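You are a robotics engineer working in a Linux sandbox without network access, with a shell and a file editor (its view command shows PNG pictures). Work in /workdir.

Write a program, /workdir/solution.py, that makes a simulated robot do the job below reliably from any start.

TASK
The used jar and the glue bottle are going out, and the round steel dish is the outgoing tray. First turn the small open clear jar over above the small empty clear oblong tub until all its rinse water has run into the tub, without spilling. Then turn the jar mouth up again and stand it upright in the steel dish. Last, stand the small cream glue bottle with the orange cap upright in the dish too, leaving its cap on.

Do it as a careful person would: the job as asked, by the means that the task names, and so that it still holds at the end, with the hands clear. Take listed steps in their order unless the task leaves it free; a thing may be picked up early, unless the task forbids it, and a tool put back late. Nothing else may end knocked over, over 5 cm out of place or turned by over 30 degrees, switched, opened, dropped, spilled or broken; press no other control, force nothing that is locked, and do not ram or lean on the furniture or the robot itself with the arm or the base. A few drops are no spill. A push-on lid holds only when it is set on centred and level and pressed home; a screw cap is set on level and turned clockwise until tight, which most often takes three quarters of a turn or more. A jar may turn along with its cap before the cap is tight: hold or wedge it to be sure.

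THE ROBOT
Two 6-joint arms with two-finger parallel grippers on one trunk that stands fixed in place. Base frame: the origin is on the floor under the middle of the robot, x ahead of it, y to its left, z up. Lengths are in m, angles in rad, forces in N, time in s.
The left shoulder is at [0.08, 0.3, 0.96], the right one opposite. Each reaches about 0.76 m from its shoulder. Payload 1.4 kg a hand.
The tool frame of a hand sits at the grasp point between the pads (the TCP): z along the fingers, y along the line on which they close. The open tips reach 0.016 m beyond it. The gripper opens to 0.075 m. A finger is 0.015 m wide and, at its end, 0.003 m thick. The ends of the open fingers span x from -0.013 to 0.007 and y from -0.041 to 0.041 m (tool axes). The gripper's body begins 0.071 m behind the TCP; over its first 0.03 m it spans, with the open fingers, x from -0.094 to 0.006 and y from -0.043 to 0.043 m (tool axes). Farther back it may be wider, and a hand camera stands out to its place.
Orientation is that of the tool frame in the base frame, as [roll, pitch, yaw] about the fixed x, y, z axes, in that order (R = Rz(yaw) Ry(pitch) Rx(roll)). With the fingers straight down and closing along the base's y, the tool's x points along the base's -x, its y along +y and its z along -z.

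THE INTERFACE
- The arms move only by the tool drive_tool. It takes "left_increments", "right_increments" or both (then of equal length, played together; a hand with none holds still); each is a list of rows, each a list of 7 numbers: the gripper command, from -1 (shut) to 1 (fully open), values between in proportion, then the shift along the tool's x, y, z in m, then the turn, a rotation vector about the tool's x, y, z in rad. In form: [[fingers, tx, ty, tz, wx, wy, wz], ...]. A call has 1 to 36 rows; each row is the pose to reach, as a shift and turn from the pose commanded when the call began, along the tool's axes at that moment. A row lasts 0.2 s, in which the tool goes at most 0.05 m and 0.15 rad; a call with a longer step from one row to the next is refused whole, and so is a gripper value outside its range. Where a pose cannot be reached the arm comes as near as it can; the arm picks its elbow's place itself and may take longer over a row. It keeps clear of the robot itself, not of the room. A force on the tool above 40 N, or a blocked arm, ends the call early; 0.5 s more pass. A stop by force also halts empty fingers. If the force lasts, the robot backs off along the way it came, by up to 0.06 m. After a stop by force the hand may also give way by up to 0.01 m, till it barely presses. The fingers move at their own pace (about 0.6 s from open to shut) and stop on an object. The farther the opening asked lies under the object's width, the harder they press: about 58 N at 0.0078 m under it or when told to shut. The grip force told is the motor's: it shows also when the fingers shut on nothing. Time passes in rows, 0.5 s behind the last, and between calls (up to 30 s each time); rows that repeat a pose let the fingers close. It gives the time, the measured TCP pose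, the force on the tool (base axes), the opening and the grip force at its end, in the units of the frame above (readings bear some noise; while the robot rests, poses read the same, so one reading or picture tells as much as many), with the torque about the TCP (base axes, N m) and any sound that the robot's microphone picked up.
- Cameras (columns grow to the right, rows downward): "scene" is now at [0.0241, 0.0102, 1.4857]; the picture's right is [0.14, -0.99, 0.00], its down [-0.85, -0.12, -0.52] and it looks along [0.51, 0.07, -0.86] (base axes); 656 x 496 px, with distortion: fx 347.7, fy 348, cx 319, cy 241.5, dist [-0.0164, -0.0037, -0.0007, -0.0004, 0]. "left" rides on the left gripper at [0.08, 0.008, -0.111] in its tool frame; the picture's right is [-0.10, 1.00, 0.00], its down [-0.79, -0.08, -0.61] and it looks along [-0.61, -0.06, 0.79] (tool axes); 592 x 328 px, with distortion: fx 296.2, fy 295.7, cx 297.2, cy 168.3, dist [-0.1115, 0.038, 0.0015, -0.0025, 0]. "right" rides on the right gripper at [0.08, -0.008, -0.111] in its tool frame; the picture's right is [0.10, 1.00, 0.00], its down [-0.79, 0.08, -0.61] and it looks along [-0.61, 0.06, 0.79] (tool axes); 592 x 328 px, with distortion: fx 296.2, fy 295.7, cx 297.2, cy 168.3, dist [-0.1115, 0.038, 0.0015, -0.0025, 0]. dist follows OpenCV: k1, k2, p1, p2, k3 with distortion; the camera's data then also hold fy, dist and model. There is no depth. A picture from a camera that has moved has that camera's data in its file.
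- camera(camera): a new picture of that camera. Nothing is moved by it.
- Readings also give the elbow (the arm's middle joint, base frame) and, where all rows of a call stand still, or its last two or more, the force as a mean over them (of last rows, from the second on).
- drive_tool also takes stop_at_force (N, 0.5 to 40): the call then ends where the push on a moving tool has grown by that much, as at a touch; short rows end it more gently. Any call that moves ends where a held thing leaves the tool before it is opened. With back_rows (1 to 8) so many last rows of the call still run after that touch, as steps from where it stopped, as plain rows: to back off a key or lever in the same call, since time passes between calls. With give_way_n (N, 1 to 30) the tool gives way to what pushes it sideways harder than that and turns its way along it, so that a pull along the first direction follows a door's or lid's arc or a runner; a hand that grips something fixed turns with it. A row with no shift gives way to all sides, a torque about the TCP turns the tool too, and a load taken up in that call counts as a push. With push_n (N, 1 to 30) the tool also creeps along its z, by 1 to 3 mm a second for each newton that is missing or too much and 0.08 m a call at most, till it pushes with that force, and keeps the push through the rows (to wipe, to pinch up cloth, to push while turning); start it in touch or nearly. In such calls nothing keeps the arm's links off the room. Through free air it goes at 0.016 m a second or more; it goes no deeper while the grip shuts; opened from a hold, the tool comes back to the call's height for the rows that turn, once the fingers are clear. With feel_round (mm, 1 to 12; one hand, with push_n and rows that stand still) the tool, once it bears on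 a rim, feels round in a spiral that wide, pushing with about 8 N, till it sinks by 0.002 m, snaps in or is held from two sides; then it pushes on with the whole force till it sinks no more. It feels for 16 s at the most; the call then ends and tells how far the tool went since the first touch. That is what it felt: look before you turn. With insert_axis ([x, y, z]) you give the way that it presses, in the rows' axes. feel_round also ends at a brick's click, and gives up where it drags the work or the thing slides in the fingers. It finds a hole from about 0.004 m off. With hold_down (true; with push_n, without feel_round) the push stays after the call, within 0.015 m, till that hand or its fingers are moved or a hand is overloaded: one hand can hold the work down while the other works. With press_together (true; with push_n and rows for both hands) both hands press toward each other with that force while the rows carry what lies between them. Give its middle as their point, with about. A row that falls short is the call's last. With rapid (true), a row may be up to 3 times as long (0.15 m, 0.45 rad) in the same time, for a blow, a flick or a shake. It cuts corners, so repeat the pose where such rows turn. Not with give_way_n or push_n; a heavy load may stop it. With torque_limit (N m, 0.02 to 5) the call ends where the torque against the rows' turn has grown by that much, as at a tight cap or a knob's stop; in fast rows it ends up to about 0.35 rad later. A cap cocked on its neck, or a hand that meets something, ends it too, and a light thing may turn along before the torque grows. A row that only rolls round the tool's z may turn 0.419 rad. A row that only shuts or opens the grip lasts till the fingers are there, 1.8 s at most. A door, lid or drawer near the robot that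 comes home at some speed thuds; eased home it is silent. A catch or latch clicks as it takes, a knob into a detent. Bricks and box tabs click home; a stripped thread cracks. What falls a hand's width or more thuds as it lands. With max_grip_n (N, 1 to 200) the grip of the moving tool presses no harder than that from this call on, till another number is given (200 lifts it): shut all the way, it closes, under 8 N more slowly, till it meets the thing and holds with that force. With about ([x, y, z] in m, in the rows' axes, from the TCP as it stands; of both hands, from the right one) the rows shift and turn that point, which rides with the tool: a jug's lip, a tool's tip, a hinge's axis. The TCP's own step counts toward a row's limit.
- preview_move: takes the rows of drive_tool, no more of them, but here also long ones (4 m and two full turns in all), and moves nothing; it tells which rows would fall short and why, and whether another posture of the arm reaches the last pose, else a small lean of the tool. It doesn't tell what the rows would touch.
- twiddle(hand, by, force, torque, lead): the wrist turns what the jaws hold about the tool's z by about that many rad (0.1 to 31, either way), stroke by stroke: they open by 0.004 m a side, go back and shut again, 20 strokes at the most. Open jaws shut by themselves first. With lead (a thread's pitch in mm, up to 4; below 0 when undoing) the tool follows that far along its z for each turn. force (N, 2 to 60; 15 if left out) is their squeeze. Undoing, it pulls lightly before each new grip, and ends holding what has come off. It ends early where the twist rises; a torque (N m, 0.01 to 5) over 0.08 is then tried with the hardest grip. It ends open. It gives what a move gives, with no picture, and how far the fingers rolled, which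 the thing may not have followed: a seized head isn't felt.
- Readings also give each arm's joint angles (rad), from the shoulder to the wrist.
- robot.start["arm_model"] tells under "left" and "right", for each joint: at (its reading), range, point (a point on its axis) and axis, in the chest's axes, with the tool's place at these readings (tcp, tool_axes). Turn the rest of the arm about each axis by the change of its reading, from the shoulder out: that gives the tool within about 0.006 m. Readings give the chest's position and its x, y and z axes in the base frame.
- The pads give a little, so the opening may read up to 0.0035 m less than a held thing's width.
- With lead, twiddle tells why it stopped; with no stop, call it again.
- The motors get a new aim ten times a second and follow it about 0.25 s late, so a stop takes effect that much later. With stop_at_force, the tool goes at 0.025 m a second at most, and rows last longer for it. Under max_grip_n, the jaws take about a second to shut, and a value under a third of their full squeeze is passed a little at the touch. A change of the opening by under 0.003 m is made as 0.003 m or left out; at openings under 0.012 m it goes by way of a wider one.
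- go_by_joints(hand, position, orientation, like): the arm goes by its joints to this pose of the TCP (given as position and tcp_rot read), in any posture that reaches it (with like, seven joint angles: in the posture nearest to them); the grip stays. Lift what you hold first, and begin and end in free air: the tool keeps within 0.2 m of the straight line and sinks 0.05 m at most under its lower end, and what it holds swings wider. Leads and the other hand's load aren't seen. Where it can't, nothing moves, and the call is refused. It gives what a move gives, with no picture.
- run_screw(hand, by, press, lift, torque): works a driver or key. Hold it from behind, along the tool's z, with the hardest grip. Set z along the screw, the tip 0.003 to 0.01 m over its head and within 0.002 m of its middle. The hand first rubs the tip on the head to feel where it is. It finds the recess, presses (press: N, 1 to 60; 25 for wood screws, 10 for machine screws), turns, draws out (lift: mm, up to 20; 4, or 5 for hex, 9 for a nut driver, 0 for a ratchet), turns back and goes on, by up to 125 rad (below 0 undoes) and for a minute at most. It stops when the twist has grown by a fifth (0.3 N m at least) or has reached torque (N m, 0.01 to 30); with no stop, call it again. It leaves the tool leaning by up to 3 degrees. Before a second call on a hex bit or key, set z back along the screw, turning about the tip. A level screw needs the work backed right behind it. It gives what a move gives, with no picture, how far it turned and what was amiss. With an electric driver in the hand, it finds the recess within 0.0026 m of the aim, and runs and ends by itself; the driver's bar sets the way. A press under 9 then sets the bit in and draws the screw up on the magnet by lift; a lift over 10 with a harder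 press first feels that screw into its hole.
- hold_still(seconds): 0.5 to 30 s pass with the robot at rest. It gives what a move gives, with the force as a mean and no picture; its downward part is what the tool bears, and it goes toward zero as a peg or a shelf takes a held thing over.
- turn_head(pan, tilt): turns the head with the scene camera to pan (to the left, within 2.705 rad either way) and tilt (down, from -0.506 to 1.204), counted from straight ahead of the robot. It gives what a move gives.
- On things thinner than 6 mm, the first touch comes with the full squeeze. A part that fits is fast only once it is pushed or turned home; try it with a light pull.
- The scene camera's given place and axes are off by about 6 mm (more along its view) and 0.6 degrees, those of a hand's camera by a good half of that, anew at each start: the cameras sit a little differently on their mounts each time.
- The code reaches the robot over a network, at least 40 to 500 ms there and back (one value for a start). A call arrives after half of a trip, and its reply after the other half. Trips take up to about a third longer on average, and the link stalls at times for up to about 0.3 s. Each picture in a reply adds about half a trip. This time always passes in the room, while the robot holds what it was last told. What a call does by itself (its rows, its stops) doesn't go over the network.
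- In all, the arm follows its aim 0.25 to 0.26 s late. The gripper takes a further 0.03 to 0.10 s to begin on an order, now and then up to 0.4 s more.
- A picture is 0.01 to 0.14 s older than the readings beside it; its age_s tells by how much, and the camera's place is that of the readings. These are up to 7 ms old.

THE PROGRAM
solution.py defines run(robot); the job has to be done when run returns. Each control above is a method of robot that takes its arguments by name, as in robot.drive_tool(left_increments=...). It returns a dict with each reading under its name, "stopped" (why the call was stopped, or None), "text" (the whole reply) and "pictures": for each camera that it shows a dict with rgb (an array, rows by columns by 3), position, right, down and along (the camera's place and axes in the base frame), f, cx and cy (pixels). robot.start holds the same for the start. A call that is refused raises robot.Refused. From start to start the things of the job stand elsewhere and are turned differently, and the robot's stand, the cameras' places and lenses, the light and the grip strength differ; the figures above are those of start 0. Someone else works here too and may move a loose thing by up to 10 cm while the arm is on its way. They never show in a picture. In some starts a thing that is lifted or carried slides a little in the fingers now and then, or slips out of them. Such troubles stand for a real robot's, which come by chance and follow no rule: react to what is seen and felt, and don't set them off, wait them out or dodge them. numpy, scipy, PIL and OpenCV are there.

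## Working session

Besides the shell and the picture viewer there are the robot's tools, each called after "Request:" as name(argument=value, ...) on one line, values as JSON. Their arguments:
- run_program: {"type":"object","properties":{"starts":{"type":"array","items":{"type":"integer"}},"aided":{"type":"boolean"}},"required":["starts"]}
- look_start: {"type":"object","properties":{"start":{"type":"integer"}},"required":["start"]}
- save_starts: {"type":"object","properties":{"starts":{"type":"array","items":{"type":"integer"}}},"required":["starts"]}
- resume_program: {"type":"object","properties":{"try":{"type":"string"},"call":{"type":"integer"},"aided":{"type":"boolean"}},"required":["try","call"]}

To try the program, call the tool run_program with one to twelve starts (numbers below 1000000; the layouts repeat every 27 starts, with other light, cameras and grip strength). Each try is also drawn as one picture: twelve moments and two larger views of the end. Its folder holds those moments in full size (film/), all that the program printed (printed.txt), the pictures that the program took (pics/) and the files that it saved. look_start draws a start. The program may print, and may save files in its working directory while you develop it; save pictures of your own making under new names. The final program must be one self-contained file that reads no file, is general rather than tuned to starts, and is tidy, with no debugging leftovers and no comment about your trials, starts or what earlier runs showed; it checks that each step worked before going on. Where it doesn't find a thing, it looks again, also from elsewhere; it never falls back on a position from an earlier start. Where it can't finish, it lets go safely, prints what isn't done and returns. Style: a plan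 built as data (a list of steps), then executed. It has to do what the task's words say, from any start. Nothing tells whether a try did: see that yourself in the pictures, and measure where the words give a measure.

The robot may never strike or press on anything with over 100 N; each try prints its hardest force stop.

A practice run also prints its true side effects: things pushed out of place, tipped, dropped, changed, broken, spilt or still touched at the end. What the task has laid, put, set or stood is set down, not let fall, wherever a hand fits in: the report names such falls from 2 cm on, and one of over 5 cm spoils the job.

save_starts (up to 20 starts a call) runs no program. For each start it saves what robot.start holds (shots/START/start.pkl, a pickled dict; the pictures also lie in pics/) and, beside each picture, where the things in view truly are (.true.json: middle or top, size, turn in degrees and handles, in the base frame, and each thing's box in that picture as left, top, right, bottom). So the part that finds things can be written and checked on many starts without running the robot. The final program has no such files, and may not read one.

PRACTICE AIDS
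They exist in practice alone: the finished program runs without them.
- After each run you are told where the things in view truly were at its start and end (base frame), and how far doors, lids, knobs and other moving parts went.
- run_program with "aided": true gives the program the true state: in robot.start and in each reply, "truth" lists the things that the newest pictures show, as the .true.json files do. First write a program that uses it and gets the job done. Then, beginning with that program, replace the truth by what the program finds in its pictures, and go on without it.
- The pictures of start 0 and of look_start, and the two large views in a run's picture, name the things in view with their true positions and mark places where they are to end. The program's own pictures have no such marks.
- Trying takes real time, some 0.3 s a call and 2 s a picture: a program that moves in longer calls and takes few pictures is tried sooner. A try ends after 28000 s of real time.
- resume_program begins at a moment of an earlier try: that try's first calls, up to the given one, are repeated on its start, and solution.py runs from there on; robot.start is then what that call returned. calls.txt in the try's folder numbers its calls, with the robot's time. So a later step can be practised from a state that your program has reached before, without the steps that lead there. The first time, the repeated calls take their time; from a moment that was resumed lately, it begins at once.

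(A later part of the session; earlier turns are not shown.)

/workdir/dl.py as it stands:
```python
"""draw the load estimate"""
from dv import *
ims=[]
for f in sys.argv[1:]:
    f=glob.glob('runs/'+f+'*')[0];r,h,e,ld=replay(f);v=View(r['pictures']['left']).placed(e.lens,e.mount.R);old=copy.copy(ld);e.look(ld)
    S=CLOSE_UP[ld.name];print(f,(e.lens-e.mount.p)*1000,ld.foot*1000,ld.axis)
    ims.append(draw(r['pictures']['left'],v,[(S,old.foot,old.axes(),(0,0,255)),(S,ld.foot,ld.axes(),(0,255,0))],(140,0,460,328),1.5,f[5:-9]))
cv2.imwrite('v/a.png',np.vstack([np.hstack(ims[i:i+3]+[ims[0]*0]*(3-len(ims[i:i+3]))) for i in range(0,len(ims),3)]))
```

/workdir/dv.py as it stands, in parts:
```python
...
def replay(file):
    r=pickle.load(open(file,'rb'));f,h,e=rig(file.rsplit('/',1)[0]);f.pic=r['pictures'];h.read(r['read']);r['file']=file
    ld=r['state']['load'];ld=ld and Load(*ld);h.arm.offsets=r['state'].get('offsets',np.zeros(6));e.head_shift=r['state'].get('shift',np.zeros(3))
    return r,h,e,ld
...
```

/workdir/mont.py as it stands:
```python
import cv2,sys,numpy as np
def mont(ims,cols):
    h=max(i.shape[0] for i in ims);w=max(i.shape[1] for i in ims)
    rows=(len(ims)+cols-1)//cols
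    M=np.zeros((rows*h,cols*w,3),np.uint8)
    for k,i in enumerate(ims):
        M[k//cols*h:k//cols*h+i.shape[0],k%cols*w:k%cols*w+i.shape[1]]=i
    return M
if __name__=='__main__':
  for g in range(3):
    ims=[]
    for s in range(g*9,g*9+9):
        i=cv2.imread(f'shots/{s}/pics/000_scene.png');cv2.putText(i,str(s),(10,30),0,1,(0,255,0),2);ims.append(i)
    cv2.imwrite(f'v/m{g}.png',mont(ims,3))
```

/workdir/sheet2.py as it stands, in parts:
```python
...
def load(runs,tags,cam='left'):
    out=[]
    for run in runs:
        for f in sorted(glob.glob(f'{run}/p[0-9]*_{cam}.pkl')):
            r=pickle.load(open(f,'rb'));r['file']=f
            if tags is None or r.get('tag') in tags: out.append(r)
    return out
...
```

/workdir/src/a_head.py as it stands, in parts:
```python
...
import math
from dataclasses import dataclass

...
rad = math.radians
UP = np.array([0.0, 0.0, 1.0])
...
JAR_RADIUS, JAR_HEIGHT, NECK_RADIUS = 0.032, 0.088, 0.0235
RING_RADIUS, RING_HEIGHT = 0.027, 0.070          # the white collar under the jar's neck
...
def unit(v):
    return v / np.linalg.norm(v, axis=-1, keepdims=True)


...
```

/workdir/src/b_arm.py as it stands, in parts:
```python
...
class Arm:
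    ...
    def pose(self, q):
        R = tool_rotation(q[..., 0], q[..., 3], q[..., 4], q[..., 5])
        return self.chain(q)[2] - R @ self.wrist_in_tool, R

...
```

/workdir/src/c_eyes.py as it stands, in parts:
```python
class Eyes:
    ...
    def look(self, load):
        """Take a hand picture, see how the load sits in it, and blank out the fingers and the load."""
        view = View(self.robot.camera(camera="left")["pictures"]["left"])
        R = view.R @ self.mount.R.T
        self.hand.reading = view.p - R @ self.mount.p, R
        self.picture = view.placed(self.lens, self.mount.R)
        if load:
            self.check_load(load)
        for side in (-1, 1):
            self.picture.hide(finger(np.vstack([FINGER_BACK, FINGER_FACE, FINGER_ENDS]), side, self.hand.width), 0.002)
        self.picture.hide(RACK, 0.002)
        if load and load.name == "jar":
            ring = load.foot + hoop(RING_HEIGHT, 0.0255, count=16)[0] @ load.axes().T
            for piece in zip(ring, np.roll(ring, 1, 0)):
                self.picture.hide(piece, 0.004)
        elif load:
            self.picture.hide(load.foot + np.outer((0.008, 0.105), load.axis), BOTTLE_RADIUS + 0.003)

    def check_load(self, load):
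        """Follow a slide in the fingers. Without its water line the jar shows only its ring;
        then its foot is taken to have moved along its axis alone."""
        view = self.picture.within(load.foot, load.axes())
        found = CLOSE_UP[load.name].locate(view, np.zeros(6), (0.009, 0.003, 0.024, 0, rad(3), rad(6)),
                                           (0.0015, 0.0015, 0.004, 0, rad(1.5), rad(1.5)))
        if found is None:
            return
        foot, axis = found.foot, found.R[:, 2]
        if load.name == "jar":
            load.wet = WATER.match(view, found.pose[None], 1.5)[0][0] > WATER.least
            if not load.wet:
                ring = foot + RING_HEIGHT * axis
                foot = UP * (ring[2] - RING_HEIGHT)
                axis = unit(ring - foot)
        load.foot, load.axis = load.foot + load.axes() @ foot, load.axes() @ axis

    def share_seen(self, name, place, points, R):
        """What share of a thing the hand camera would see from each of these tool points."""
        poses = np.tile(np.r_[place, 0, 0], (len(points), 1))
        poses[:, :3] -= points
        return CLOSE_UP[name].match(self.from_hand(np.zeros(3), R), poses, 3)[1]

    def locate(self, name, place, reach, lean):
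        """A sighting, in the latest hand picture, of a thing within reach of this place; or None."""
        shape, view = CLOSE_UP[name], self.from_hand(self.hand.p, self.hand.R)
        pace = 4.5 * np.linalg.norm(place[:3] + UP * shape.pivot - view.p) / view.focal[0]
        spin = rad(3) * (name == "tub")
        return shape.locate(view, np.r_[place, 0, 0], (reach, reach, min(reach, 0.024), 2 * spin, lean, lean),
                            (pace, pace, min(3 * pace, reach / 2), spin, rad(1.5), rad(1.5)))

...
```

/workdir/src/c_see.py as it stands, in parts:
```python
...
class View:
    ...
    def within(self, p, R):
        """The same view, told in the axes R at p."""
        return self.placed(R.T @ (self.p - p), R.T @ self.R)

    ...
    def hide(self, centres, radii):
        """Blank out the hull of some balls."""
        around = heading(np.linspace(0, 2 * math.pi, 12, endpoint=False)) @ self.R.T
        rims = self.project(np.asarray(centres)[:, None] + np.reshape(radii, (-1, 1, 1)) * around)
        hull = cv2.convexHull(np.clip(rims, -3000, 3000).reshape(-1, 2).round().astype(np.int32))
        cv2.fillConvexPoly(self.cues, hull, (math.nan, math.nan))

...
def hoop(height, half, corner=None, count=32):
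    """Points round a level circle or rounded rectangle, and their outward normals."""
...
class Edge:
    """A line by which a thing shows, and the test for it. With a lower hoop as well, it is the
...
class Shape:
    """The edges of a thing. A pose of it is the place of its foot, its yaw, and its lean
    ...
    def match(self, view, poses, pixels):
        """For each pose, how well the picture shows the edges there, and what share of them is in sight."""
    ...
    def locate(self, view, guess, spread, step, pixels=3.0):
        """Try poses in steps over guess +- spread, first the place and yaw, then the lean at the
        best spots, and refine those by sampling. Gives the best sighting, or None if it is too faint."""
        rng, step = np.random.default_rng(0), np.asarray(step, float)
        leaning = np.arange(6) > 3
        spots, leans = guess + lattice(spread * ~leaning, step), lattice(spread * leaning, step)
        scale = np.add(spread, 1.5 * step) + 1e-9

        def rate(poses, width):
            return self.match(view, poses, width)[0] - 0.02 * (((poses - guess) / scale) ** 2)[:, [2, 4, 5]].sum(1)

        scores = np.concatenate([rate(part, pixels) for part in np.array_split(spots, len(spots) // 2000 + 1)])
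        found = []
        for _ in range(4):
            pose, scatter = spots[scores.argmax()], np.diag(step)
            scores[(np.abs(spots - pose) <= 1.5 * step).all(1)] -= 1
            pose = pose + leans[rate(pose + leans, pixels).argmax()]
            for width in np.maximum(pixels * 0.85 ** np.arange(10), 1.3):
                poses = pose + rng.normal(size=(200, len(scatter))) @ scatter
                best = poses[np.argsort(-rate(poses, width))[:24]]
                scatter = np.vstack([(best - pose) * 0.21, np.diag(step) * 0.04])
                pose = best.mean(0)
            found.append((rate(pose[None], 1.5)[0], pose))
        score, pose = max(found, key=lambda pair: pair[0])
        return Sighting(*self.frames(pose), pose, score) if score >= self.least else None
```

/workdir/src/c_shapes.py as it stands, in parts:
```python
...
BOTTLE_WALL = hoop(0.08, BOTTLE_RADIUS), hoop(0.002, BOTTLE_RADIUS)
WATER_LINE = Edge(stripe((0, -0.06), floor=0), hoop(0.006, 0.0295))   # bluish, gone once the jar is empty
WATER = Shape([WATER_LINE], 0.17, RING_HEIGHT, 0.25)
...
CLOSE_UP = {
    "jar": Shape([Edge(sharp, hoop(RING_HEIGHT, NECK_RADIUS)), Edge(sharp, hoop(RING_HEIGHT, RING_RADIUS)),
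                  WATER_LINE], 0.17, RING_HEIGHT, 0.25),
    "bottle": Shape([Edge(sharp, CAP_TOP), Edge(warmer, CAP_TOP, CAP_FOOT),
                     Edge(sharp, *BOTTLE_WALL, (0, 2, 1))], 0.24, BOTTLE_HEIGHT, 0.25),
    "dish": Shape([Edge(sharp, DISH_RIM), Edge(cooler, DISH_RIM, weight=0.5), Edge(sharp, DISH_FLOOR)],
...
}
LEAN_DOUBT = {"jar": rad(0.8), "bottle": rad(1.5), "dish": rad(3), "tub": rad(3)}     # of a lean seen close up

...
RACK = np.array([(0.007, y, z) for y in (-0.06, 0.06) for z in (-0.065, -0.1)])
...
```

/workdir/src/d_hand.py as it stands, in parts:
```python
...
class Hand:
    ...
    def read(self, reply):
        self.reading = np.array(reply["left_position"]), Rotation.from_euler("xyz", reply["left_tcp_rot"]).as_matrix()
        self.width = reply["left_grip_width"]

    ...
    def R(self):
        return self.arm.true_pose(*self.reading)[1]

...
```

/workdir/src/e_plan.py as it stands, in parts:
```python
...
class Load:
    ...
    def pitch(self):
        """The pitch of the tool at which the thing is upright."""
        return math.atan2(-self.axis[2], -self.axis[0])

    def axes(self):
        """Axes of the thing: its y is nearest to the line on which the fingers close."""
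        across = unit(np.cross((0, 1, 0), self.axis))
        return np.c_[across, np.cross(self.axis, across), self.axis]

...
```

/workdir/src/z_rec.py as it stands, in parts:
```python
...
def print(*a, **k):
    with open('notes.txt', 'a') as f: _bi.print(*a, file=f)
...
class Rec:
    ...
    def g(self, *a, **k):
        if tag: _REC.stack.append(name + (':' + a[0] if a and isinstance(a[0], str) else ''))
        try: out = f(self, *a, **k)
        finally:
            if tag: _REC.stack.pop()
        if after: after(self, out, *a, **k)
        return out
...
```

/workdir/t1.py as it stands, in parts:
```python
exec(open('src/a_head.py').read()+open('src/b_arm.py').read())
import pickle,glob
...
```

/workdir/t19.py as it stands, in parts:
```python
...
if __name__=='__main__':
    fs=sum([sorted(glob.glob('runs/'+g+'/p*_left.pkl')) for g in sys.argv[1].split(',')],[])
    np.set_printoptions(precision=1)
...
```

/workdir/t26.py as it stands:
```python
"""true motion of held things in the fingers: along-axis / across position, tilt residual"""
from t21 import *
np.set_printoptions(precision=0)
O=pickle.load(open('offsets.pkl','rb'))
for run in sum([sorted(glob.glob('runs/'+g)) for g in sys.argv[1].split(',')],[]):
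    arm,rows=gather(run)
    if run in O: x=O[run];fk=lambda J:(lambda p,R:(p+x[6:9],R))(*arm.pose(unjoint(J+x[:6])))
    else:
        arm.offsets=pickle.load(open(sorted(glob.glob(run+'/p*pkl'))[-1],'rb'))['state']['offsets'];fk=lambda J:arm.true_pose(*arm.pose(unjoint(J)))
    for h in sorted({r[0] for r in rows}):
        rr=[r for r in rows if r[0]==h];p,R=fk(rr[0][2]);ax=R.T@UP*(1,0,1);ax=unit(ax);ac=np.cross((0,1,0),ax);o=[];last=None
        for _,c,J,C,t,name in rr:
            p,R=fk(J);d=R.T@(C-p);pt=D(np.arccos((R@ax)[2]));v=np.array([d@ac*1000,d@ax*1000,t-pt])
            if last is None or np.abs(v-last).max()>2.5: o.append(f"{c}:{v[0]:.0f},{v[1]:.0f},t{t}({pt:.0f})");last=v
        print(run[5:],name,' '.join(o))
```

View /workdir/v/a.png

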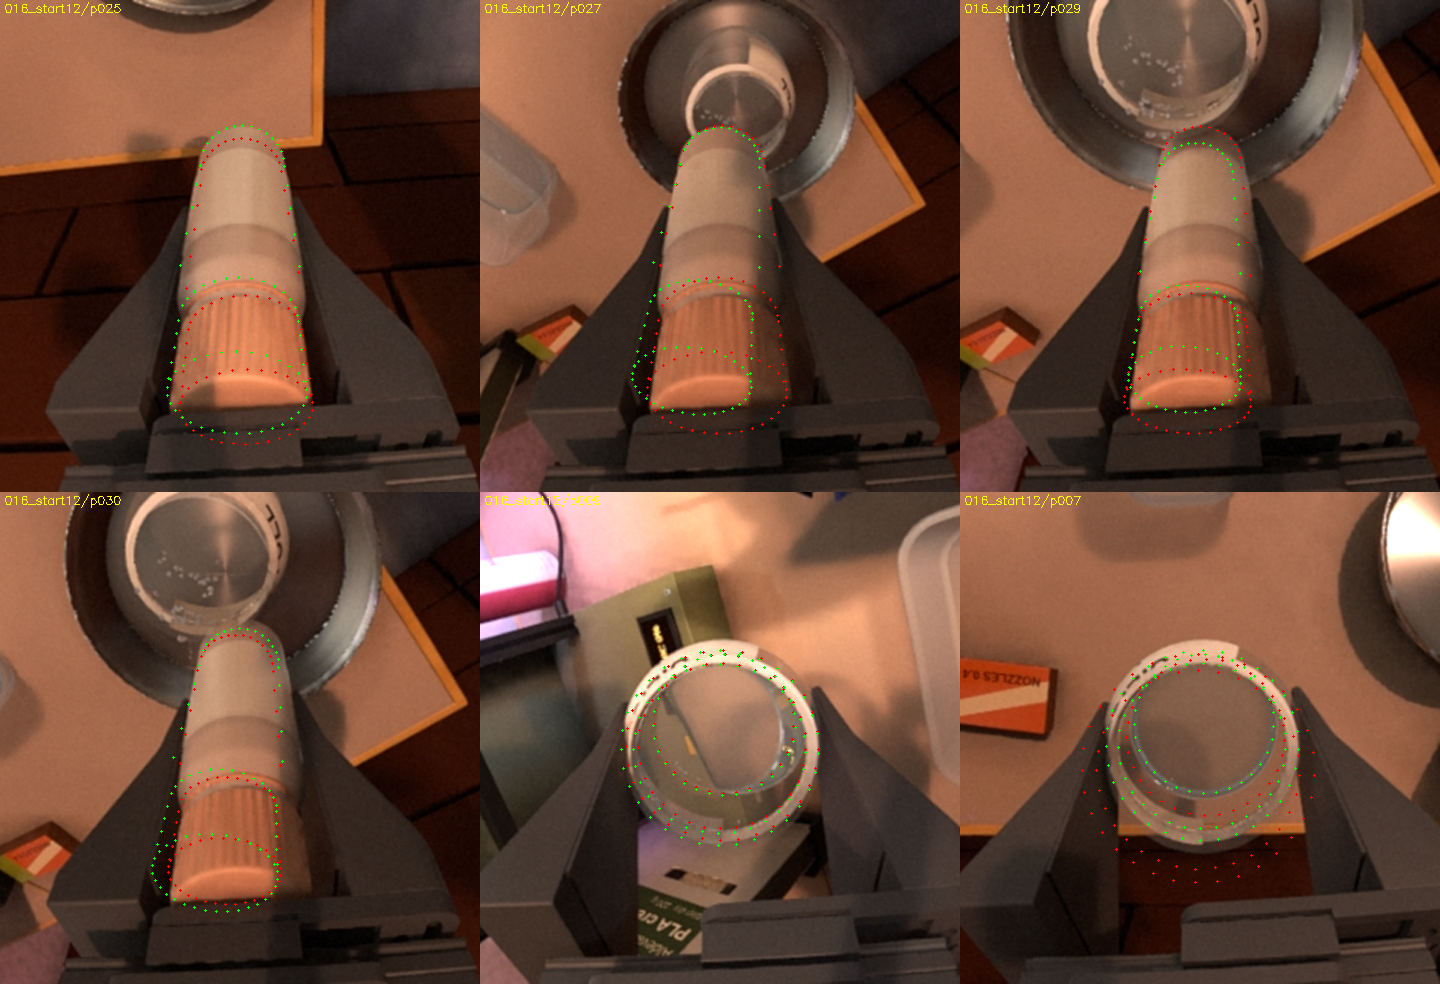

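```bash
cd /workdir && python3 - <<'E'
import glob,re
for run in sorted(glob.glob('runs/01[3-6]_*')):
    o=[]
    for l in open(run+'/notes.txt'):
        m=re.search(r'load sc ([-\d.]+).*wet (\w+) ([-\d.]+) w ([\d.]+)',l)
        if m and float(m[4])>.045: o.append(m[3])
    print(run[5:],*o)
E
cat t21.py | head -40; du -sh runs; df -h . | tail -1
```

```text
013_start2 0.39 0.15 0.03 0.03 0.05 0.06 0.03 0.07
014_start0 0.47 0.13 0.08 0.06 0.03 0.06 0.10 0.06
014_start10 0.29 0.10 0.12 0.01 0.02 0.05 0.02 0.05
014_start14 0.36 0.13 0.04 0.03 0.05 0.02 0.06 0.01 0.03
014_start16 0.33 0.11 0.07 0.07 0.01 0.04 0.03 0.03 0.03
014_start6 0.30 0.08 0.03 0.07 0.07 0.04 0.05 0.04
014_start7 0.29 0.13 0.12 0.07 0.05 0.02 0.04 0.07
015_start1 0.50 0.15 0.08 0.04 0.07 0.08 0.04 0.07
015_start12 0.43 0.17 0.19 0.05 0.03 0.05 0.04 0.05 0.06
015_start13 0.38 0.09 0.05 0.05 0.03 0.03 0.04 0.04
015_start17 0.40 0.17 0.07
015_start21 0.23 0.00 0.02 0.02 0.01 0.02 0.02 0.02
015_start3 0.43 0.13 0.07 0.04 0.08 0.05 0.06 0.06 0.03
015_start5 0.41 0.19 0.18 0.07 0.07 0.03 0.04 0.08 0.05 0.10 0.11 0.09 0.05
015_start8 0.29 0.09 0.08 0.05 0.08
016_start12 0.37 0.07 0.14 0.02 0.05 0.07 0.04 0.05
016_start17 0.40 0.15 0.06 0.03 0.08 0.06 0.05 0.04 0.02
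016_start5 0.38 0.21 0.14 0.06 0.07 0.09 0.08 0.07
016_start8 0.36 0.06 0.03 0.03 0.03 0.04 0.04 0.03
"""fit joint offsets to the true centres and tilts of held things"""
from dv import *
from scipy.optimize import least_squares
D=np.degrees
N={'silica gel jar':'jar','small glue bottle':'bottle'}
def unjoint(J): 
    az=-J[...,0];up=-J[...,1];fo=up-J[...,2];return np.stack([az,up,fo,J[...,3]-fo,-J[...,4],J[...,5]],-1)
def gather(run):
    log,st=pickle.load(open(run+'/log.pkl','rb'));arm=Arm(st);rows=[];hold=0;was=False
    for c,n,k,r in log:
        w=r['left_grip_width'];held=r['left_grasp_force']>10 and .02<w<.068
        if held and not was: hold+=1
        was=held
        if not held: continue
        name='jar' if w>.045 else 'bottle'
        t=[x for x in r.get('truth',[]) if N.get(x['name'])==name]
        if t and n=='drive_tool':
            p,R=np.array(r['left_position']),Rotation.from_euler('xyz',r['left_tcp_rot']).as_matrix()
            rows.append((hold,c,arm.joints(arm.posture(p,R)),np.array(t[0]['centre']),t[0]['tilt'],name))
    return arm,rows
def fit(arm,rows):
    holds=sorted({r[0] for r in rows});H=np.array([holds.index(r[0]) for r in rows]);J=np.array([r[2] for r in rows]);C=np.array([r[3] for r in rows]);T=np.radians([r[4] for r in rows])
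    first=[list(H).index(h) for h in range(len(holds))]
    def model(x):
        p,R=arm.pose(unjoint(J+x[:6]));inh=x[6:].reshape(-1,3)[H]
        ax=np.array([R[f].T@UP for f in first])[H]
        return p+(R@inh[...,None])[...,0],np.arccos(np.clip((R@ax[...,None])[:,2,0],-1,1))
    def res(x):
        c,t=model(x);return np.r_[((c-C)/.002).ravel(),x[:6]/rad(4),x[6:].reshape(-1,3)[:,1]/.001,x[6:]/.03]
    s=least_squares(res,np.zeros(6+3*len(holds)),loss='soft_l1');c,t=model(s.x)
    return s.x,(c-C)*1000,D(t-T)
if __name__=='__main__':
  for run in sum([sorted(glob.glob('runs/'+g)) for g in sys.argv[1].split(',')],[]):
    arm,rows=gather(run)
    if len(rows)<8: continue
    x,e,dt=fit(arm,rows)
    print(run[5:].ljust(12),len(rows),'off',D(x[:6]).round(1),'pitchsum',D(x[1:4].sum()).round(1),'rms',e.std(0).round(1),'max',np.abs(e).max(0).round(0),'tilt',dt.std().round(1),(x[6:]*1000).round())
1.5G	runs
/dev/vda        252G  3.2G   78G   4% /
```

```bash
cd /workdir && cp -r src src_v16 && python3 - <<'E'
import re
p='src/c_eyes.py';s=open(p).read()
a=s.index('    def check_load');b=s.index('    def share_seen')
s=s[:a]+'''    def check_load(self, load):
        """Follow a slide in the fingers, which keep the thing centred between them. Only the water line
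        of an upright jar shows its foot; else the foot is taken to have moved along the axis alone."""
        view, upright = self.picture.within(load.foot, load.axes()), (self.hand.R @ load.axis)[2] > 0.98
        shape = CLOSE_UP["empty jar" if load.name == "jar" and not (load.wet and upright) else load.name]
        found = shape.locate(view, np.zeros(6), (0.009, 0, 0.024, 0, 0, rad(6)), (0.0015, 0.0006, 0.004, 0, 0, rad(1.5)))
        if found is None:
            return
        foot, axis = found.foot * (1, 0, 1), found.R[:, 2]
        if load.name == "jar" and load.wet and upright:
            load.wet = WATER.match(view, found.pose[None], 1.5)[0][0] > WATER.least
        if load.name == "jar" and not (load.wet and upright):
            ring = foot + RING_HEIGHT * axis
            foot = UP * (ring[2] - RING_HEIGHT)
            axis = unit(ring - foot)
        load.foot, load.axis = load.foot + load.axes() @ foot, load.axes() @ axis

'''+s[b:]
open(p,'w').write(s)
p='src/c_shapes.py';s=open(p).read()
s=s.replace('''    "jar": Shape([Edge(sharp, hoop(RING_HEIGHT, NECK_RADIUS)), Edge(sharp, hoop(RING_HEIGHT, RING_RADIUS)),
                  WATER_LINE], 0.17, RING_HEIGHT, 0.25),
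''','''    "jar": Shape([*RING, WATER_LINE], 0.17, RING_HEIGHT, 0.25),
    "empty jar": Shape(RING, 0.22, RING_HEIGHT, 0.25),
''')
s=s.replace('''WATER_LINE = Edge''','''RING = [Edge(sharp, hoop(RING_HEIGHT, radius)) for radius in (NECK_RADIUS, RING_RADIUS)]
WATER_LINE = Edge''')
open(p,'w').write(s)
E
cat > t27.py <<'E'
"""chain the in-hand fit over recorded pictures"""
from dv import *
N={'jar':'silica gel jar','bottle':'small glue bottle'}
sc=[];_l=Shape.locate
def loc(s,*a,**k):
    least,s.least=s.least,-9
    r=_l(s,*a,**k);s.least=least;sc.append(r.score);return r if r.score>=least else None
Shape.locate=loc
for run in sum([sorted(glob.glob('runs/'+g)) for g in sys.argv[1].split(',')],[]):
    ld=None;o=''
    for f in sorted(glob.glob(run+'/p*_left.pkl')):
        r,h,e,l2=replay(f)
        if l2 is None: ld=None;continue
        if l2.name not in sys.argv[2]: continue
        if ld is None:
            ld=l2;g=-ld.foot@ld.axes()*1000;o+=f"\n{run[5:]:8s} {ld.name[0]} [{g[0]:.0f},{g[2]:.0f},{np.degrees(ld.pitch()):.0f}]"
        e.look(ld);g=-ld.foot@ld.axes()*1000
        o+=f" {g[0]:.0f},{g[2]:.0f},{np.degrees(ld.pitch()):.0f}({sc[-1]*100:.0f})"
    print(o[1:])
E
export OMP_NUM_THREADS=1 OPENBLAS_NUM_THREADS=1; (python3 t27.py '01[4-6]_*' bottle > v/o1 &  python3 t27.py '01[4-6]_*' jar > v/o2; wait); cat v/o1 v/o2
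```

```text
014_start0 b [-2,63,119] -2,61,121(40) -5,59,124(46) -8,60,126(50) -8,63,126(45) -8,63,126(44) -7,60,125(46)
014_start10 b [-2,59,101] -2,57,102(35) -1,57,101(38) -3,63,101(36) -4,58,105(38) -4,58,105(38)
014_start14 b [-3,60,100] -3,61,100(38) 1,56,103(47) 1,56,103(46) -2,59,101(46) -0,58,103(41) 0,56,104(41)
014_start16 b [-0,53,91] 2,57,90(35) -5,69,87(35) -1,62,90(31) -5,69,88(36) -4,68,88(34)
014_start6 b [-3,65,100] -0,84,101(49) 1,82,102(41) 0,80,105(38) 1,81,103(44) 1,81,102(41)
014_start7 b [-2,61,91] -1,62,92(32) -1,62,93(37) -2,62,93(30) -5,64,97(38) -2,63,92(42) -2,63,92(34) -2,63,92(40) -3,63,93(36) -2,63,92(36)
015_start1 b [-2,60,90] -7,65,94(34) -4,63,98(27) -3,55,96(29) -3,57,96(28) -9,68,94(30) -10,69,93(34) -10,68,93(30)
015_start12 b [-2,57,90] 4,55,90(30) 4,54,92(34) 2,56,91(32) -0,53,97(32) 6,61,96(30) 5,71,94(31) 3,56,91(32)
015_start13 b [-3,62,110] 1,70,111(31) 0,87,107(38) -2,87,114(41) -1,88,112(43) -1,89,111(42) -1,89,112(43)

015_start21 b [-0,59,90] 2,57,90(40) 2,57,91(34) 2,57,91(33) -2,63,88(32) 2,56,91(34)
015_start3 b [-3,60,100] -3,59,99(37) -3,60,100(41) -3,60,100(39) 1,54,102(39) -2,60,100(42) 1,54,102(41)
015_start5 b [-3,61,90] -5,66,91(31) -4,65,91(30) -3,65,90(31) -5,66,91(32) -5,65,91(33) -3,65,90(33) -5,65,91(33) -4,66,90(32) -5,66,92(37) -4,65,92(29) -3,63,92(34) -3,63,91(34) -6,72,91(31) -3,66,92(36) -12,72,92(35)

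016_start12 b [-4,57,90] 2,56,91(30) -0,58,90(28) -1,61,89(32) -0,59,90(28) 2,57,90(28) -1,61,89(31) -1,60,89(30)
016_start17 b [-6,66,100] -6,66,99(53) -1,60,102(41) -3,61,105(43) -1,61,103(48) -3,61,105(45) -1,61,102(47) -1,61,102(46)
016_start5 b [-5,62,90] -1,59,92(35) -4,65,92(31) -2,62,93(31) -3,65,92(36) -4,63,93(37)
016_start8 b [-4,64,90] -8,67,91(41) -4,60,93(32) -6,64,92(30) -6,64,91(32) -6,63,92(31) -3,62,91(30) -7,64,94(30)
014_start0 j [-2,34,120] -2,32,120(43) -2,34,120(38) -1,32,120(42) -1,32,120(27) -2,31,120(36) -1,32,121(42) -1,33,121(42) -2,30,120(37)
014_start10 j [-4,36,120] -4,34,119(39) -4,35,120(43) -4,35,120(43) -3,36,122(33) -3,37,122(37) -3,37,122(43) -3,37,122(44) -3,37,122(43)
014_start14 j [-1,33,121] -1,31,121(40) -1,31,121(41) -1,31,121(39) -1,31,121(29) -4,36,117(38) -4,36,117(37) -4,40,116(33) -4,41,116(32) -4,41,116(31)
014_start16 j [-3,33,120] -3,33,120(37) -3,31,120(41) -3,32,120(39) -3,32,120(38) -2,29,122(29) -2,31,122(35) -2,30,122(41) -2,31,122(41) -2,31,122(40)
014_start6 j [-5,35,119] -5,36,119(40) -5,38,119(44) -5,38,119(46) -1,33,126(35) -2,36,125(44) -1,32,127(47) -1,33,127(51) -1,33,127(50)
014_start7 j [-2,32,120] -2,32,120(35) -2,29,121(41) -2,33,120(40) -2,32,120(26) -2,33,120(38) -2,29,121(40) -1,29,123(39) -2,29,121(39)
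015_start1 j [-2,33,120] -2,33,120(42) -2,30,120(37) -1,31,121(39) -1,37,121(26) -2,41,121(38) -1,37,121(38) -1,38,122(42) -1,37,121(42)
015_start12 j [-1,32,120] -2,33,121(39) -3,36,121(40) -2,35,121(41) -2,26,121(30) -4,39,119(37) -4,35,119(36) -4,29,119(36) -4,32,118(39) -4,32,119(38)
015_start13 j [-2,35,120] -2,36,119(42) -2,35,119(46) -2,36,119(45) -1,34,120(30) -2,40,119(40) -1,36,120(45) -1,36,120(43) -1,37,120(40)
015_start17 j [-2,34,120] -3,35,121(39) -4,36,121(46) -4,35,120(44)
015_start21 j [-3,35,120] -4,35,122(38) -4,34,122(43) -5,37,121(42) -4,33,124(35) -5,48,121(33) -6,44,121(39) -6,45,121(41) -6,45,121(40)
015_start3 j [-1,33,120] -1,33,121(43) -1,30,121(39) -1,32,121(37) -1,32,121(31) -1,34,121(37) -1,34,121(42) -1,32,121(40) -1,32,121(36) -1,34,121(39)
015_start5 j [-0,32,120] -3,36,121(38) -3,35,121(46) -3,35,121(47) 0,30,127(35) 1,31,128(40) 0,37,127(48) 0,37,128(47) 0,37,127(45) 0,36,127(45) -0,42,127(45) -0,42,127(46) -0,42,127(52) 0,42,127(51)
015_start8 j [-5,30,120] -6,32,118(36) -5,30,121(41) -5,30,121(42) -5,31,121(43) -5,31,121(43)
016_start12 j [-3,31,120] -0,50,118(32) -0,50,118(43) -0,51,119(42) -1,44,118(29) -1,51,117(37) -1,55,118(37) -1,51,117(36) -1,51,117(36)
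016_start17 j [-2,31,120] -3,32,120(37) -3,31,120(43) -2,25,121(43) -3,33,120(41) -2,28,122(31) -2,27,123(43) -2,27,123(43) -2,27,123(46) -2,27,123(45)
016_start5 j [-2,30,120] -2,28,120(33) -3,33,118(43) -2,27,120(42) 0,31,124(47) 1,27,125(43) 0,31,124(41) 0,30,124(41) 0,31,124(42)
016_start8 j [-4,33,120] -6,31,119(34) -5,29,120(41) -5,30,120(43) -5,31,120(29) -4,31,121(38) -5,29,120(43) -4,31,121(42) -5,29,120(42)
```

```bash
cd /workdir && export OMP_NUM_THREADS=1 OPENBLAS_NUM_THREADS=1; python3 t26.py '01[4-5]_*'
```

```text
014_start0 jar 15:2,11,t0(0) 26:5,9,t66(66) 27:1,11,t2(2) 29:4,11,t2(2)
014_start0 bottle 63:5,-4,t0(2) 64:5,-5,t1(0)
014_start10 jar 16:4,8,t0(0) 19:5,6,t40(40) 27:2,8,t42(42) 33:4,5,t3(4)
014_start10 bottle 64:5,-1,t0(0) 71:3,-3,t2(2) 74:5,-3,t1(1)
014_start14 jar 15:2,11,t0(0)
014_start14 jar 34:3,11,t0(0) 43:3,8,t137(138) 49:3,8,t5(2) 52:6,8,t2(4) 55:5,4,t2(4) 62:4,4,t1(6)
014_start14 bottle 88:2,1,t0(1) 91:-0,1,t3(3)
014_start16 jar 21:4,12,t0(0) 24:5,7,t39(39) 30:3,10,t47(47) 41:4,7,t4(4)
014_start16 bottle 74:2,1,t1(1) 75:2,-3,t1(1)
014_start6 jar 21:5,5,t0(0) 33:3,6,t8(1) 35:1,8,t1(7) 38:5,6,t2(7) 42:2,7,t2(9)
014_start6 bottle 76:1,-6,t0(1) 77:3,-30,t0(1)
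014_start7 jar 15:2,13,t0(0) 18:5,11,t38(39) 21:2,13,t38(39) 32:4,10,t5(4)
014_start7 bottle 64:5,-7,t0(0)
015_start1 jar 17:1,14,t0(0) 20:5,9,t41(42) 28:1,10,t49(49) 29:1,6,t2(1) 31:4,5,t2(2)
015_start1 bottle 66:6,1,t0(0)
015_start12 jar 22:5,9,t0(1) 25:7,5,t38(39) 28:9,27,t40(38) 31:4,8,t133(135) 36:3,9,t4(3) 37:3,7,t8(4)
015_start12 bottle 72:-4,8,t1(2) 75:-4,8,t6(5)
015_start13 jar 20:5,13,t0(0)
015_start13 jar 39:3,12,t0(1) 40:5,6,t3(3) 45:2,5,t61(61) 48:4,4,t139(142) 50:2,5,t63(63) 53:6,3,t5(4)
015_start13 bottle 86:4,1,t1(0) 87:4,-34,t1(2)
015_start17 jar 15:2,12,t0(0) 16:2,6,t2(2) 18:11,9,t38(38) 21:2,-6,t44(48) 24:5,1,t44(47) 26:9,11,t38(38) 28:8,7,t35(36) 32:6,2,t30(31)
015_start21 jar 20:6,10,t0(1) 23:6,6,t41(41) 26:3,7,t49(50) 29:5,3,t142(141) 31:3,7,t49(49) 32:4,10,t2(1) 34:6,2,t8(5) 37:6,-2,t8(4)
015_start21 bottle 66:-0,4,t0(0)
015_start3 jar 16:3,11,t0(0)
015_start3 bottle 69:0,4,t0(0) 87:3,1,t2(2)
015_start5 jar 15:1,14,t0(1) 16:1,11,t2(2) 18:5,11,t37(37) 24:2,9,t137(133) 26:-0,14,t41(37) 27:-3,13,t9(2) 29:0,13,t10(13) 36:-2,9,t14(9) 38:1,8,t17(19) 44:-2,9,t7(2) 46:1,9,t9(12) 56:-3,8,t7(2) 58:2,3,t9(12) 61:4,-2,t9(11)
015_start5 bottle 88:7,-5,t0(0) 131:7,-10,t4(4)
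015_start8 jar 16:4,13,t0(1)
```

```bash
cd /workdir && python3 - <<'E'
p='src/c_eyes.py';s=open(p).read()
s=s.replace('''        if load:
            self.check_load(load)
''','''        self.picture.hide(RACK, 0.002)
        if load:
            self.check_load(load)
''').replace('''        self.picture.hide(RACK, 0.002)
        if load and load.name == "jar":''','''        if load and load.name == "jar":''')
open(p,'w').write(s)
E
export OMP_NUM_THREADS=1 OPENBLAS_NUM_THREADS=1; python3 t27.py '01[4-6]_*' bottle; python3 dl.py 016_start12/p025 016_start12/p029 015_start1/p024 016_start8/p025 014_start16/p022 016_start17/p026 >/dev/null
```

```text
014_start0 b [-2,63,119] -2,61,121(40) -5,59,124(46) -8,60,126(50) -8,63,126(45) -8,63,126(44) -7,60,125(46)
014_start10 b [-2,59,101] -3,57,104(36) -2,58,101(39) -2,59,101(35) -2,58,102(39) -3,58,103(38)
014_start14 b [-3,60,100] 1,54,103(41) 1,56,103(46) 1,56,103(44) -1,58,101(45) -1,58,101(39) -1,58,101(39)
014_start16 b [-0,53,91] 2,57,90(38) -0,62,90(39) -1,62,90(34) -0,62,89(38) -0,62,90(40)
014_start6 b [-3,65,100] -0,84,101(49) 1,82,102(41) 0,80,105(38) 1,81,103(44) 1,81,102(41)
014_start7 b [-2,61,91] -2,64,92(33) -2,60,91(35) -3,65,92(30) -2,64,92(34) -2,63,92(37) -2,64,92(34) -2,63,92(35) -2,64,92(31) -2,64,92(31)
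015_start1 b [-2,60,90] -5,59,95(38) -3,55,96(31) -3,56,96(33) -4,56,96(31) -3,57,95(31) -8,66,94(30) -9,62,91(30)
015_start12 b [-2,57,90] 4,54,91(33) 2,54,94(36) 5,49,90(36) 1,54,96(34) 6,49,90(35) 3,57,89(35) 3,55,91(37)
015_start13 b [-3,62,110] -1,85,108(36) 0,87,107(39) -2,87,114(41) -1,88,112(43) -1,89,111(42) -1,89,112(43)

015_start21 b [-0,59,90] 1,58,90(42) 2,56,91(36) 2,57,91(34) 2,56,91(35) 2,57,91(37)
015_start3 b [-3,60,100] -2,59,99(37) -3,59,100(41) 2,52,102(38) -2,59,100(39) -2,59,100(43) -2,59,100(40)
015_start5 b [-3,61,90] -3,62,92(34) -3,58,91(30) -3,64,90(29) -5,65,91(32) -5,66,91(31) -3,65,90(30) -4,65,91(31) -3,62,92(31) -4,64,92(33) -3,63,92(31) -3,63,92(37) -3,63,91(36) -6,72,91(31) -3,66,92(33) -3,67,92(33)

016_start12 b [-4,57,90] 5,49,92(34) 4,51,93(33) 5,50,92(34) 2,51,95(31) 3,50,94(33) 3,51,94(32) 5,51,93(35)
016_start17 b [-6,66,100] -6,66,99(48) -1,60,102(39) -3,61,105(40) -1,61,103(45) -3,61,105(42) -1,61,103(44) -1,61,102(43)
016_start5 b [-5,62,90] -1,59,93(39) -0,59,93(34) -2,62,93(34) -2,62,92(36) -4,63,93(38)
016_start8 b [-4,64,90] -8,67,91(43) -4,60,93(36) -4,62,92(33) -5,64,91(32) -4,60,93(34) -6,62,95(33) -6,61,95(33)Traceback (most recent call last):
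  File "/workdir/dl.py", line 6, in <module>
    S=CLOSE_UP[ld.name];print(f,(e.lens-e.mount.p)*1000,ld.foot*1000,ld.axis)
               ^^^^^^^
AttributeError: 'NoneType' object has no attribute 'name'
```

```bash
cd /workdir && python3 - <<'E'
p='src/c_eyes.py';s=open(p).read()
a=s.index('    def check_load');b=s.index('    def share_seen')
s=s[:a]+'''    def check_load(self, load):
        """Follow a slide along the thing's axis and a swing between the pads."""
        found = IN_HAND[load.name].locate(self.picture.within(load.foot, load.axes()), np.zeros(6),
                                          (0, 0, 0.028, 0, 0, rad(10)), (0.0005, 0.0006, 0.004, 0, 0, rad(1)))
        if found:
            load.foot, load.axis = load.foot + load.axes() @ (found.foot * (1, 0, 1)), load.axes() @ found.R[:, 2]

    def sees_water(self, jar):
        """Whether the latest picture shows a water line in the jar, which is held upright."""
        return bool(WATER.locate(self.picture.within(jar.foot, jar.axes()), np.zeros(6),
                                 (0.002, 0, 0, 0, 0, 0), (0.001, 0.0005, 0.002, 0, 0, 0)))

'''+s[b:]
open(p,'w').write(s)
p='src/c_shapes.py';s=open(p).read()
s=s.replace('''LEAN_DOUBT =''','''IN_HAND = {"jar": replace(CLOSE_UP["empty jar"], pivot=0.012), "bottle": replace(CLOSE_UP["bottle"], pivot=0.062)}
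LEAN_DOUBT =''')
open(p,'w').write(s)
p='src/a_head.py';s=open(p).read()
s=s.replace('import dataclass','import dataclass, replace');open(p,'w').write(s)
p='src/c_see.py';s=open(p).read()
s=s.replace("leaning = np.arange(6) > 3\n","leaning = (np.arange(6) > 3) & (spread[0] > 0)\n");open(p,'w').write(s)
s=open('t27.py').read()
s=s.replace('''({sc[-1]*100:.0f})"
''','''({sc[-1]*100:.0f})"
        if ld.name=='jar' and (h.R@ld.axis)[2]>.97 and 'stand' not in r['tag']: e.sees_water(ld);o+=f"W{sc[-1]*100:.0f}"
''');open('t27.py','w').write(s)
E
export OMP_NUM_THREADS=1 OPENBLAS_NUM_THREADS=1; (python3 t27.py '01[4-6]_*' bottle > v/o1 &  python3 t27.py '01[4-6]_*' jar > v/o2; wait); cat v/o1 v/o2
```

```text
014_start0 b [-2,63,119] -3,61,121(40) -4,59,123(46) -2,59,119(50) -2,62,119(46) -2,62,119(45) -2,59,119(47)
014_start10 b [-2,59,101] -3,57,104(37) -2,58,101(39) -2,59,101(35) -4,58,105(39) -4,58,105(38)
014_start14 b [-3,60,100] -3,60,100(35) 1,56,103(45) 1,56,103(44) -1,58,101(45) -1,58,101(39) -1,58,100(38)
014_start16 b [-0,53,91] 2,57,90(38) 2,58,91(39) 2,58,91(34) -0,62,89(38) -0,62,90(40)
014_start6 b [-3,65,100] -0,84,101(49) 1,82,102(41) -0,79,108(39) 1,81,103(43) 1,81,102(40)
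014_start7 b [-2,61,91] -2,64,92(33) -2,60,91(35) -3,65,92(30) -2,64,92(34) -2,63,92(37) -2,64,91(34) -2,63,92(35) -2,64,92(31) -2,64,92(31)
015_start1 b [-2,60,90] -5,59,95(38) -4,57,96(29) -3,56,96(33) -4,56,96(31) -3,57,95(31) -4,56,96(30) -4,58,96(29)
015_start12 b [-2,57,90] -0,54,97(32) 0,54,95(36) -1,55,97(35) 0,54,96(34) 0,54,95(36) -2,56,96(36) -2,57,96(36)
015_start13 b [-3,62,110] -5,61,121(34) -3,85,120(39) -3,82,120(44) -2,83,120(44) -2,84,120(43) -1,82,119(46)

015_start21 b [-0,59,90] 1,59,90(42) 2,56,91(37) 2,57,91(34) 2,56,91(35) 2,57,91(37)
015_start3 b [-3,60,100] -2,59,99(37) -3,59,100(41) -3,59,100(38) -2,59,100(40) -2,59,100(43) -2,59,100(40)
015_start5 b [-3,61,90] -3,62,91(34) -3,58,91(31) -3,64,90(29) -5,66,91(32) -5,66,92(32) -7,64,96(28) -8,63,101(28) -10,68,97(30) -9,66,98(28) -7,64,98(29) -8,63,98(30) -7,62,96(28) -6,72,91(30) -7,68,99(33) -7,68,97(31)

016_start12 b [-4,57,90] -1,61,89(29) -0,58,90(29) 2,56,90(33) 1,51,95(31) 3,50,94(33) 3,51,94(32) 5,51,93(34)
016_start17 b [-6,66,100] -6,66,99(48) -4,66,100(33) -3,61,105(40) -1,61,103(45) -3,61,105(42) -1,61,103(45) -1,61,102(43)
016_start5 b [-5,62,90] -5,60,98(33) -4,59,98(31) -2,62,93(34) -2,62,92(36) -4,63,93(38)
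016_start8 b [-4,64,90] -7,67,91(42) -4,60,93(36) -4,62,92(33) -5,64,91(32) -4,60,93(34) -6,62,95(33) -6,61,95(33)
014_start0 j [-2,34,120] -2,31,120(43)W40 -1,34,119(37) -4,32,124(42) -7,32,130(42)W5 -10,32,135(39) -8,33,132(46) -8,33,132(45) -9,33,133(39)
014_start10 j [-4,36,120] -6,34,123(48)W34 -6,35,124(44) -7,35,125(43) -6,38,127(50)W3 -6,39,129(39) -6,38,129(44) -6,39,128(44) -6,38,127(42)
014_start14 j [-1,33,121] -1,31,122(45)W36 -2,31,122(41) -1,31,122(38) -2,31,122(43)W3 -3,36,116(38) -2,30,122(37) -4,40,115(32) -3,40,115(33) -3,39,114(32)
014_start16 j [-3,33,120] -2,31,119(41)W39 -4,32,122(40) -3,31,121(38) -2,32,119(38) -3,30,123(42)W4 -3,30,123(35) -2,30,123(41) -4,31,127(42) -4,31,126(39)
014_start6 j [-5,35,119] -4,38,116(46)W32 -5,38,119(42) -6,38,121(46) -2,33,128(48)W4 -2,36,125(44) -1,32,126(47) -2,33,128(51) -3,32,131(49)
014_start7 j [-2,32,120] -2,30,122(41)W37 -4,30,124(41) -3,34,122(40) -3,29,124(38)W7 -4,33,123(38) -4,30,125(40) -4,30,127(41) -6,34,127(41)
015_start1 j [-2,33,120] -0,72,121(44)W6 -2,30,121(33) -3,31,124(40) -4,41,124(38)W6 -6,41,129(39) -5,36,131(40) -5,37,130(45) -5,37,129(41)
015_start12 j [-1,32,120] 0,71,122(43)W3 -1,76,120(33) -1,35,118(37) -3,26,122(43)W5 -4,39,120(38) -4,36,120(36) -4,29,119(37) -5,32,120(39) -7,33,123(38)
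015_start13 j [-2,35,120] -2,35,120(47)W39 -2,35,120(45) -2,36,119(45) -2,35,120(45)W5 -3,40,121(40) -2,37,121(45) -2,37,121(43) -2,37,121(40)
015_start17 j [-2,34,120] -4,32,122(44)W40 -5,36,122(47) -4,35,121(44)
015_start21 j [-3,35,120] -5,35,123(47)W22 -5,37,122(43) -5,37,122(42) -2,33,122(52)W4 -4,46,116(35) -4,46,115(39) -3,45,115(41) -3,45,115(41)
015_start3 j [-1,33,120] -1,32,120(43)W41 -1,34,121(38) -1,30,122(37) -2,32,122(47)W4 -2,34,122(37) -2,31,124(39) -3,32,125(41) -3,34,123(36) -2,30,123(39)
015_start5 j [-0,32,120] -0,30,121(47)W35 -1,35,117(47) 0,34,114(47) 3,32,124(49)W6 4,32,122(42) 2,37,124(47) 1,37,127(47) 1,37,126(46) 1,37,125(46) 2,43,123(46) 1,42,124(46) 1,42,126(52) -0,42,127(51)
015_start8 j [-5,30,120] -6,29,122(44)W30 -10,32,128(42) -11,33,132(43) -12,32,132(45) -11,32,131(45)
016_start12 j [-3,31,120] -2,46,122(43)W29 -1,54,121(40) -1,53,121(41) -3,45,123(43)W4 -2,52,120(37) -2,53,122(37) -2,51,119(36) -2,51,118(35)
016_start17 j [-2,31,120] -3,29,121(44)W36 -3,32,120(43) -2,25,120(42) -2,29,120(40) -2,26,123(44)W5 -1,27,122(41) -1,27,122(43) -2,27,123(46) -2,27,124(43)
016_start5 j [-2,30,120] -2,29,120(47)W35 -3,33,118(42) -2,30,121(41) 1,29,125(47)W7 0,27,125(43) 0,31,124(41) -1,30,126(41) -0,30,125(42)
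016_start8 j [-4,33,120] -6,31,123(45)W31 -9,32,127(41) -12,34,134(46) -12,34,134(48) -13,33,135(42) -15,34,138(46) -15,35,138(47) -15,34,139(47)
```

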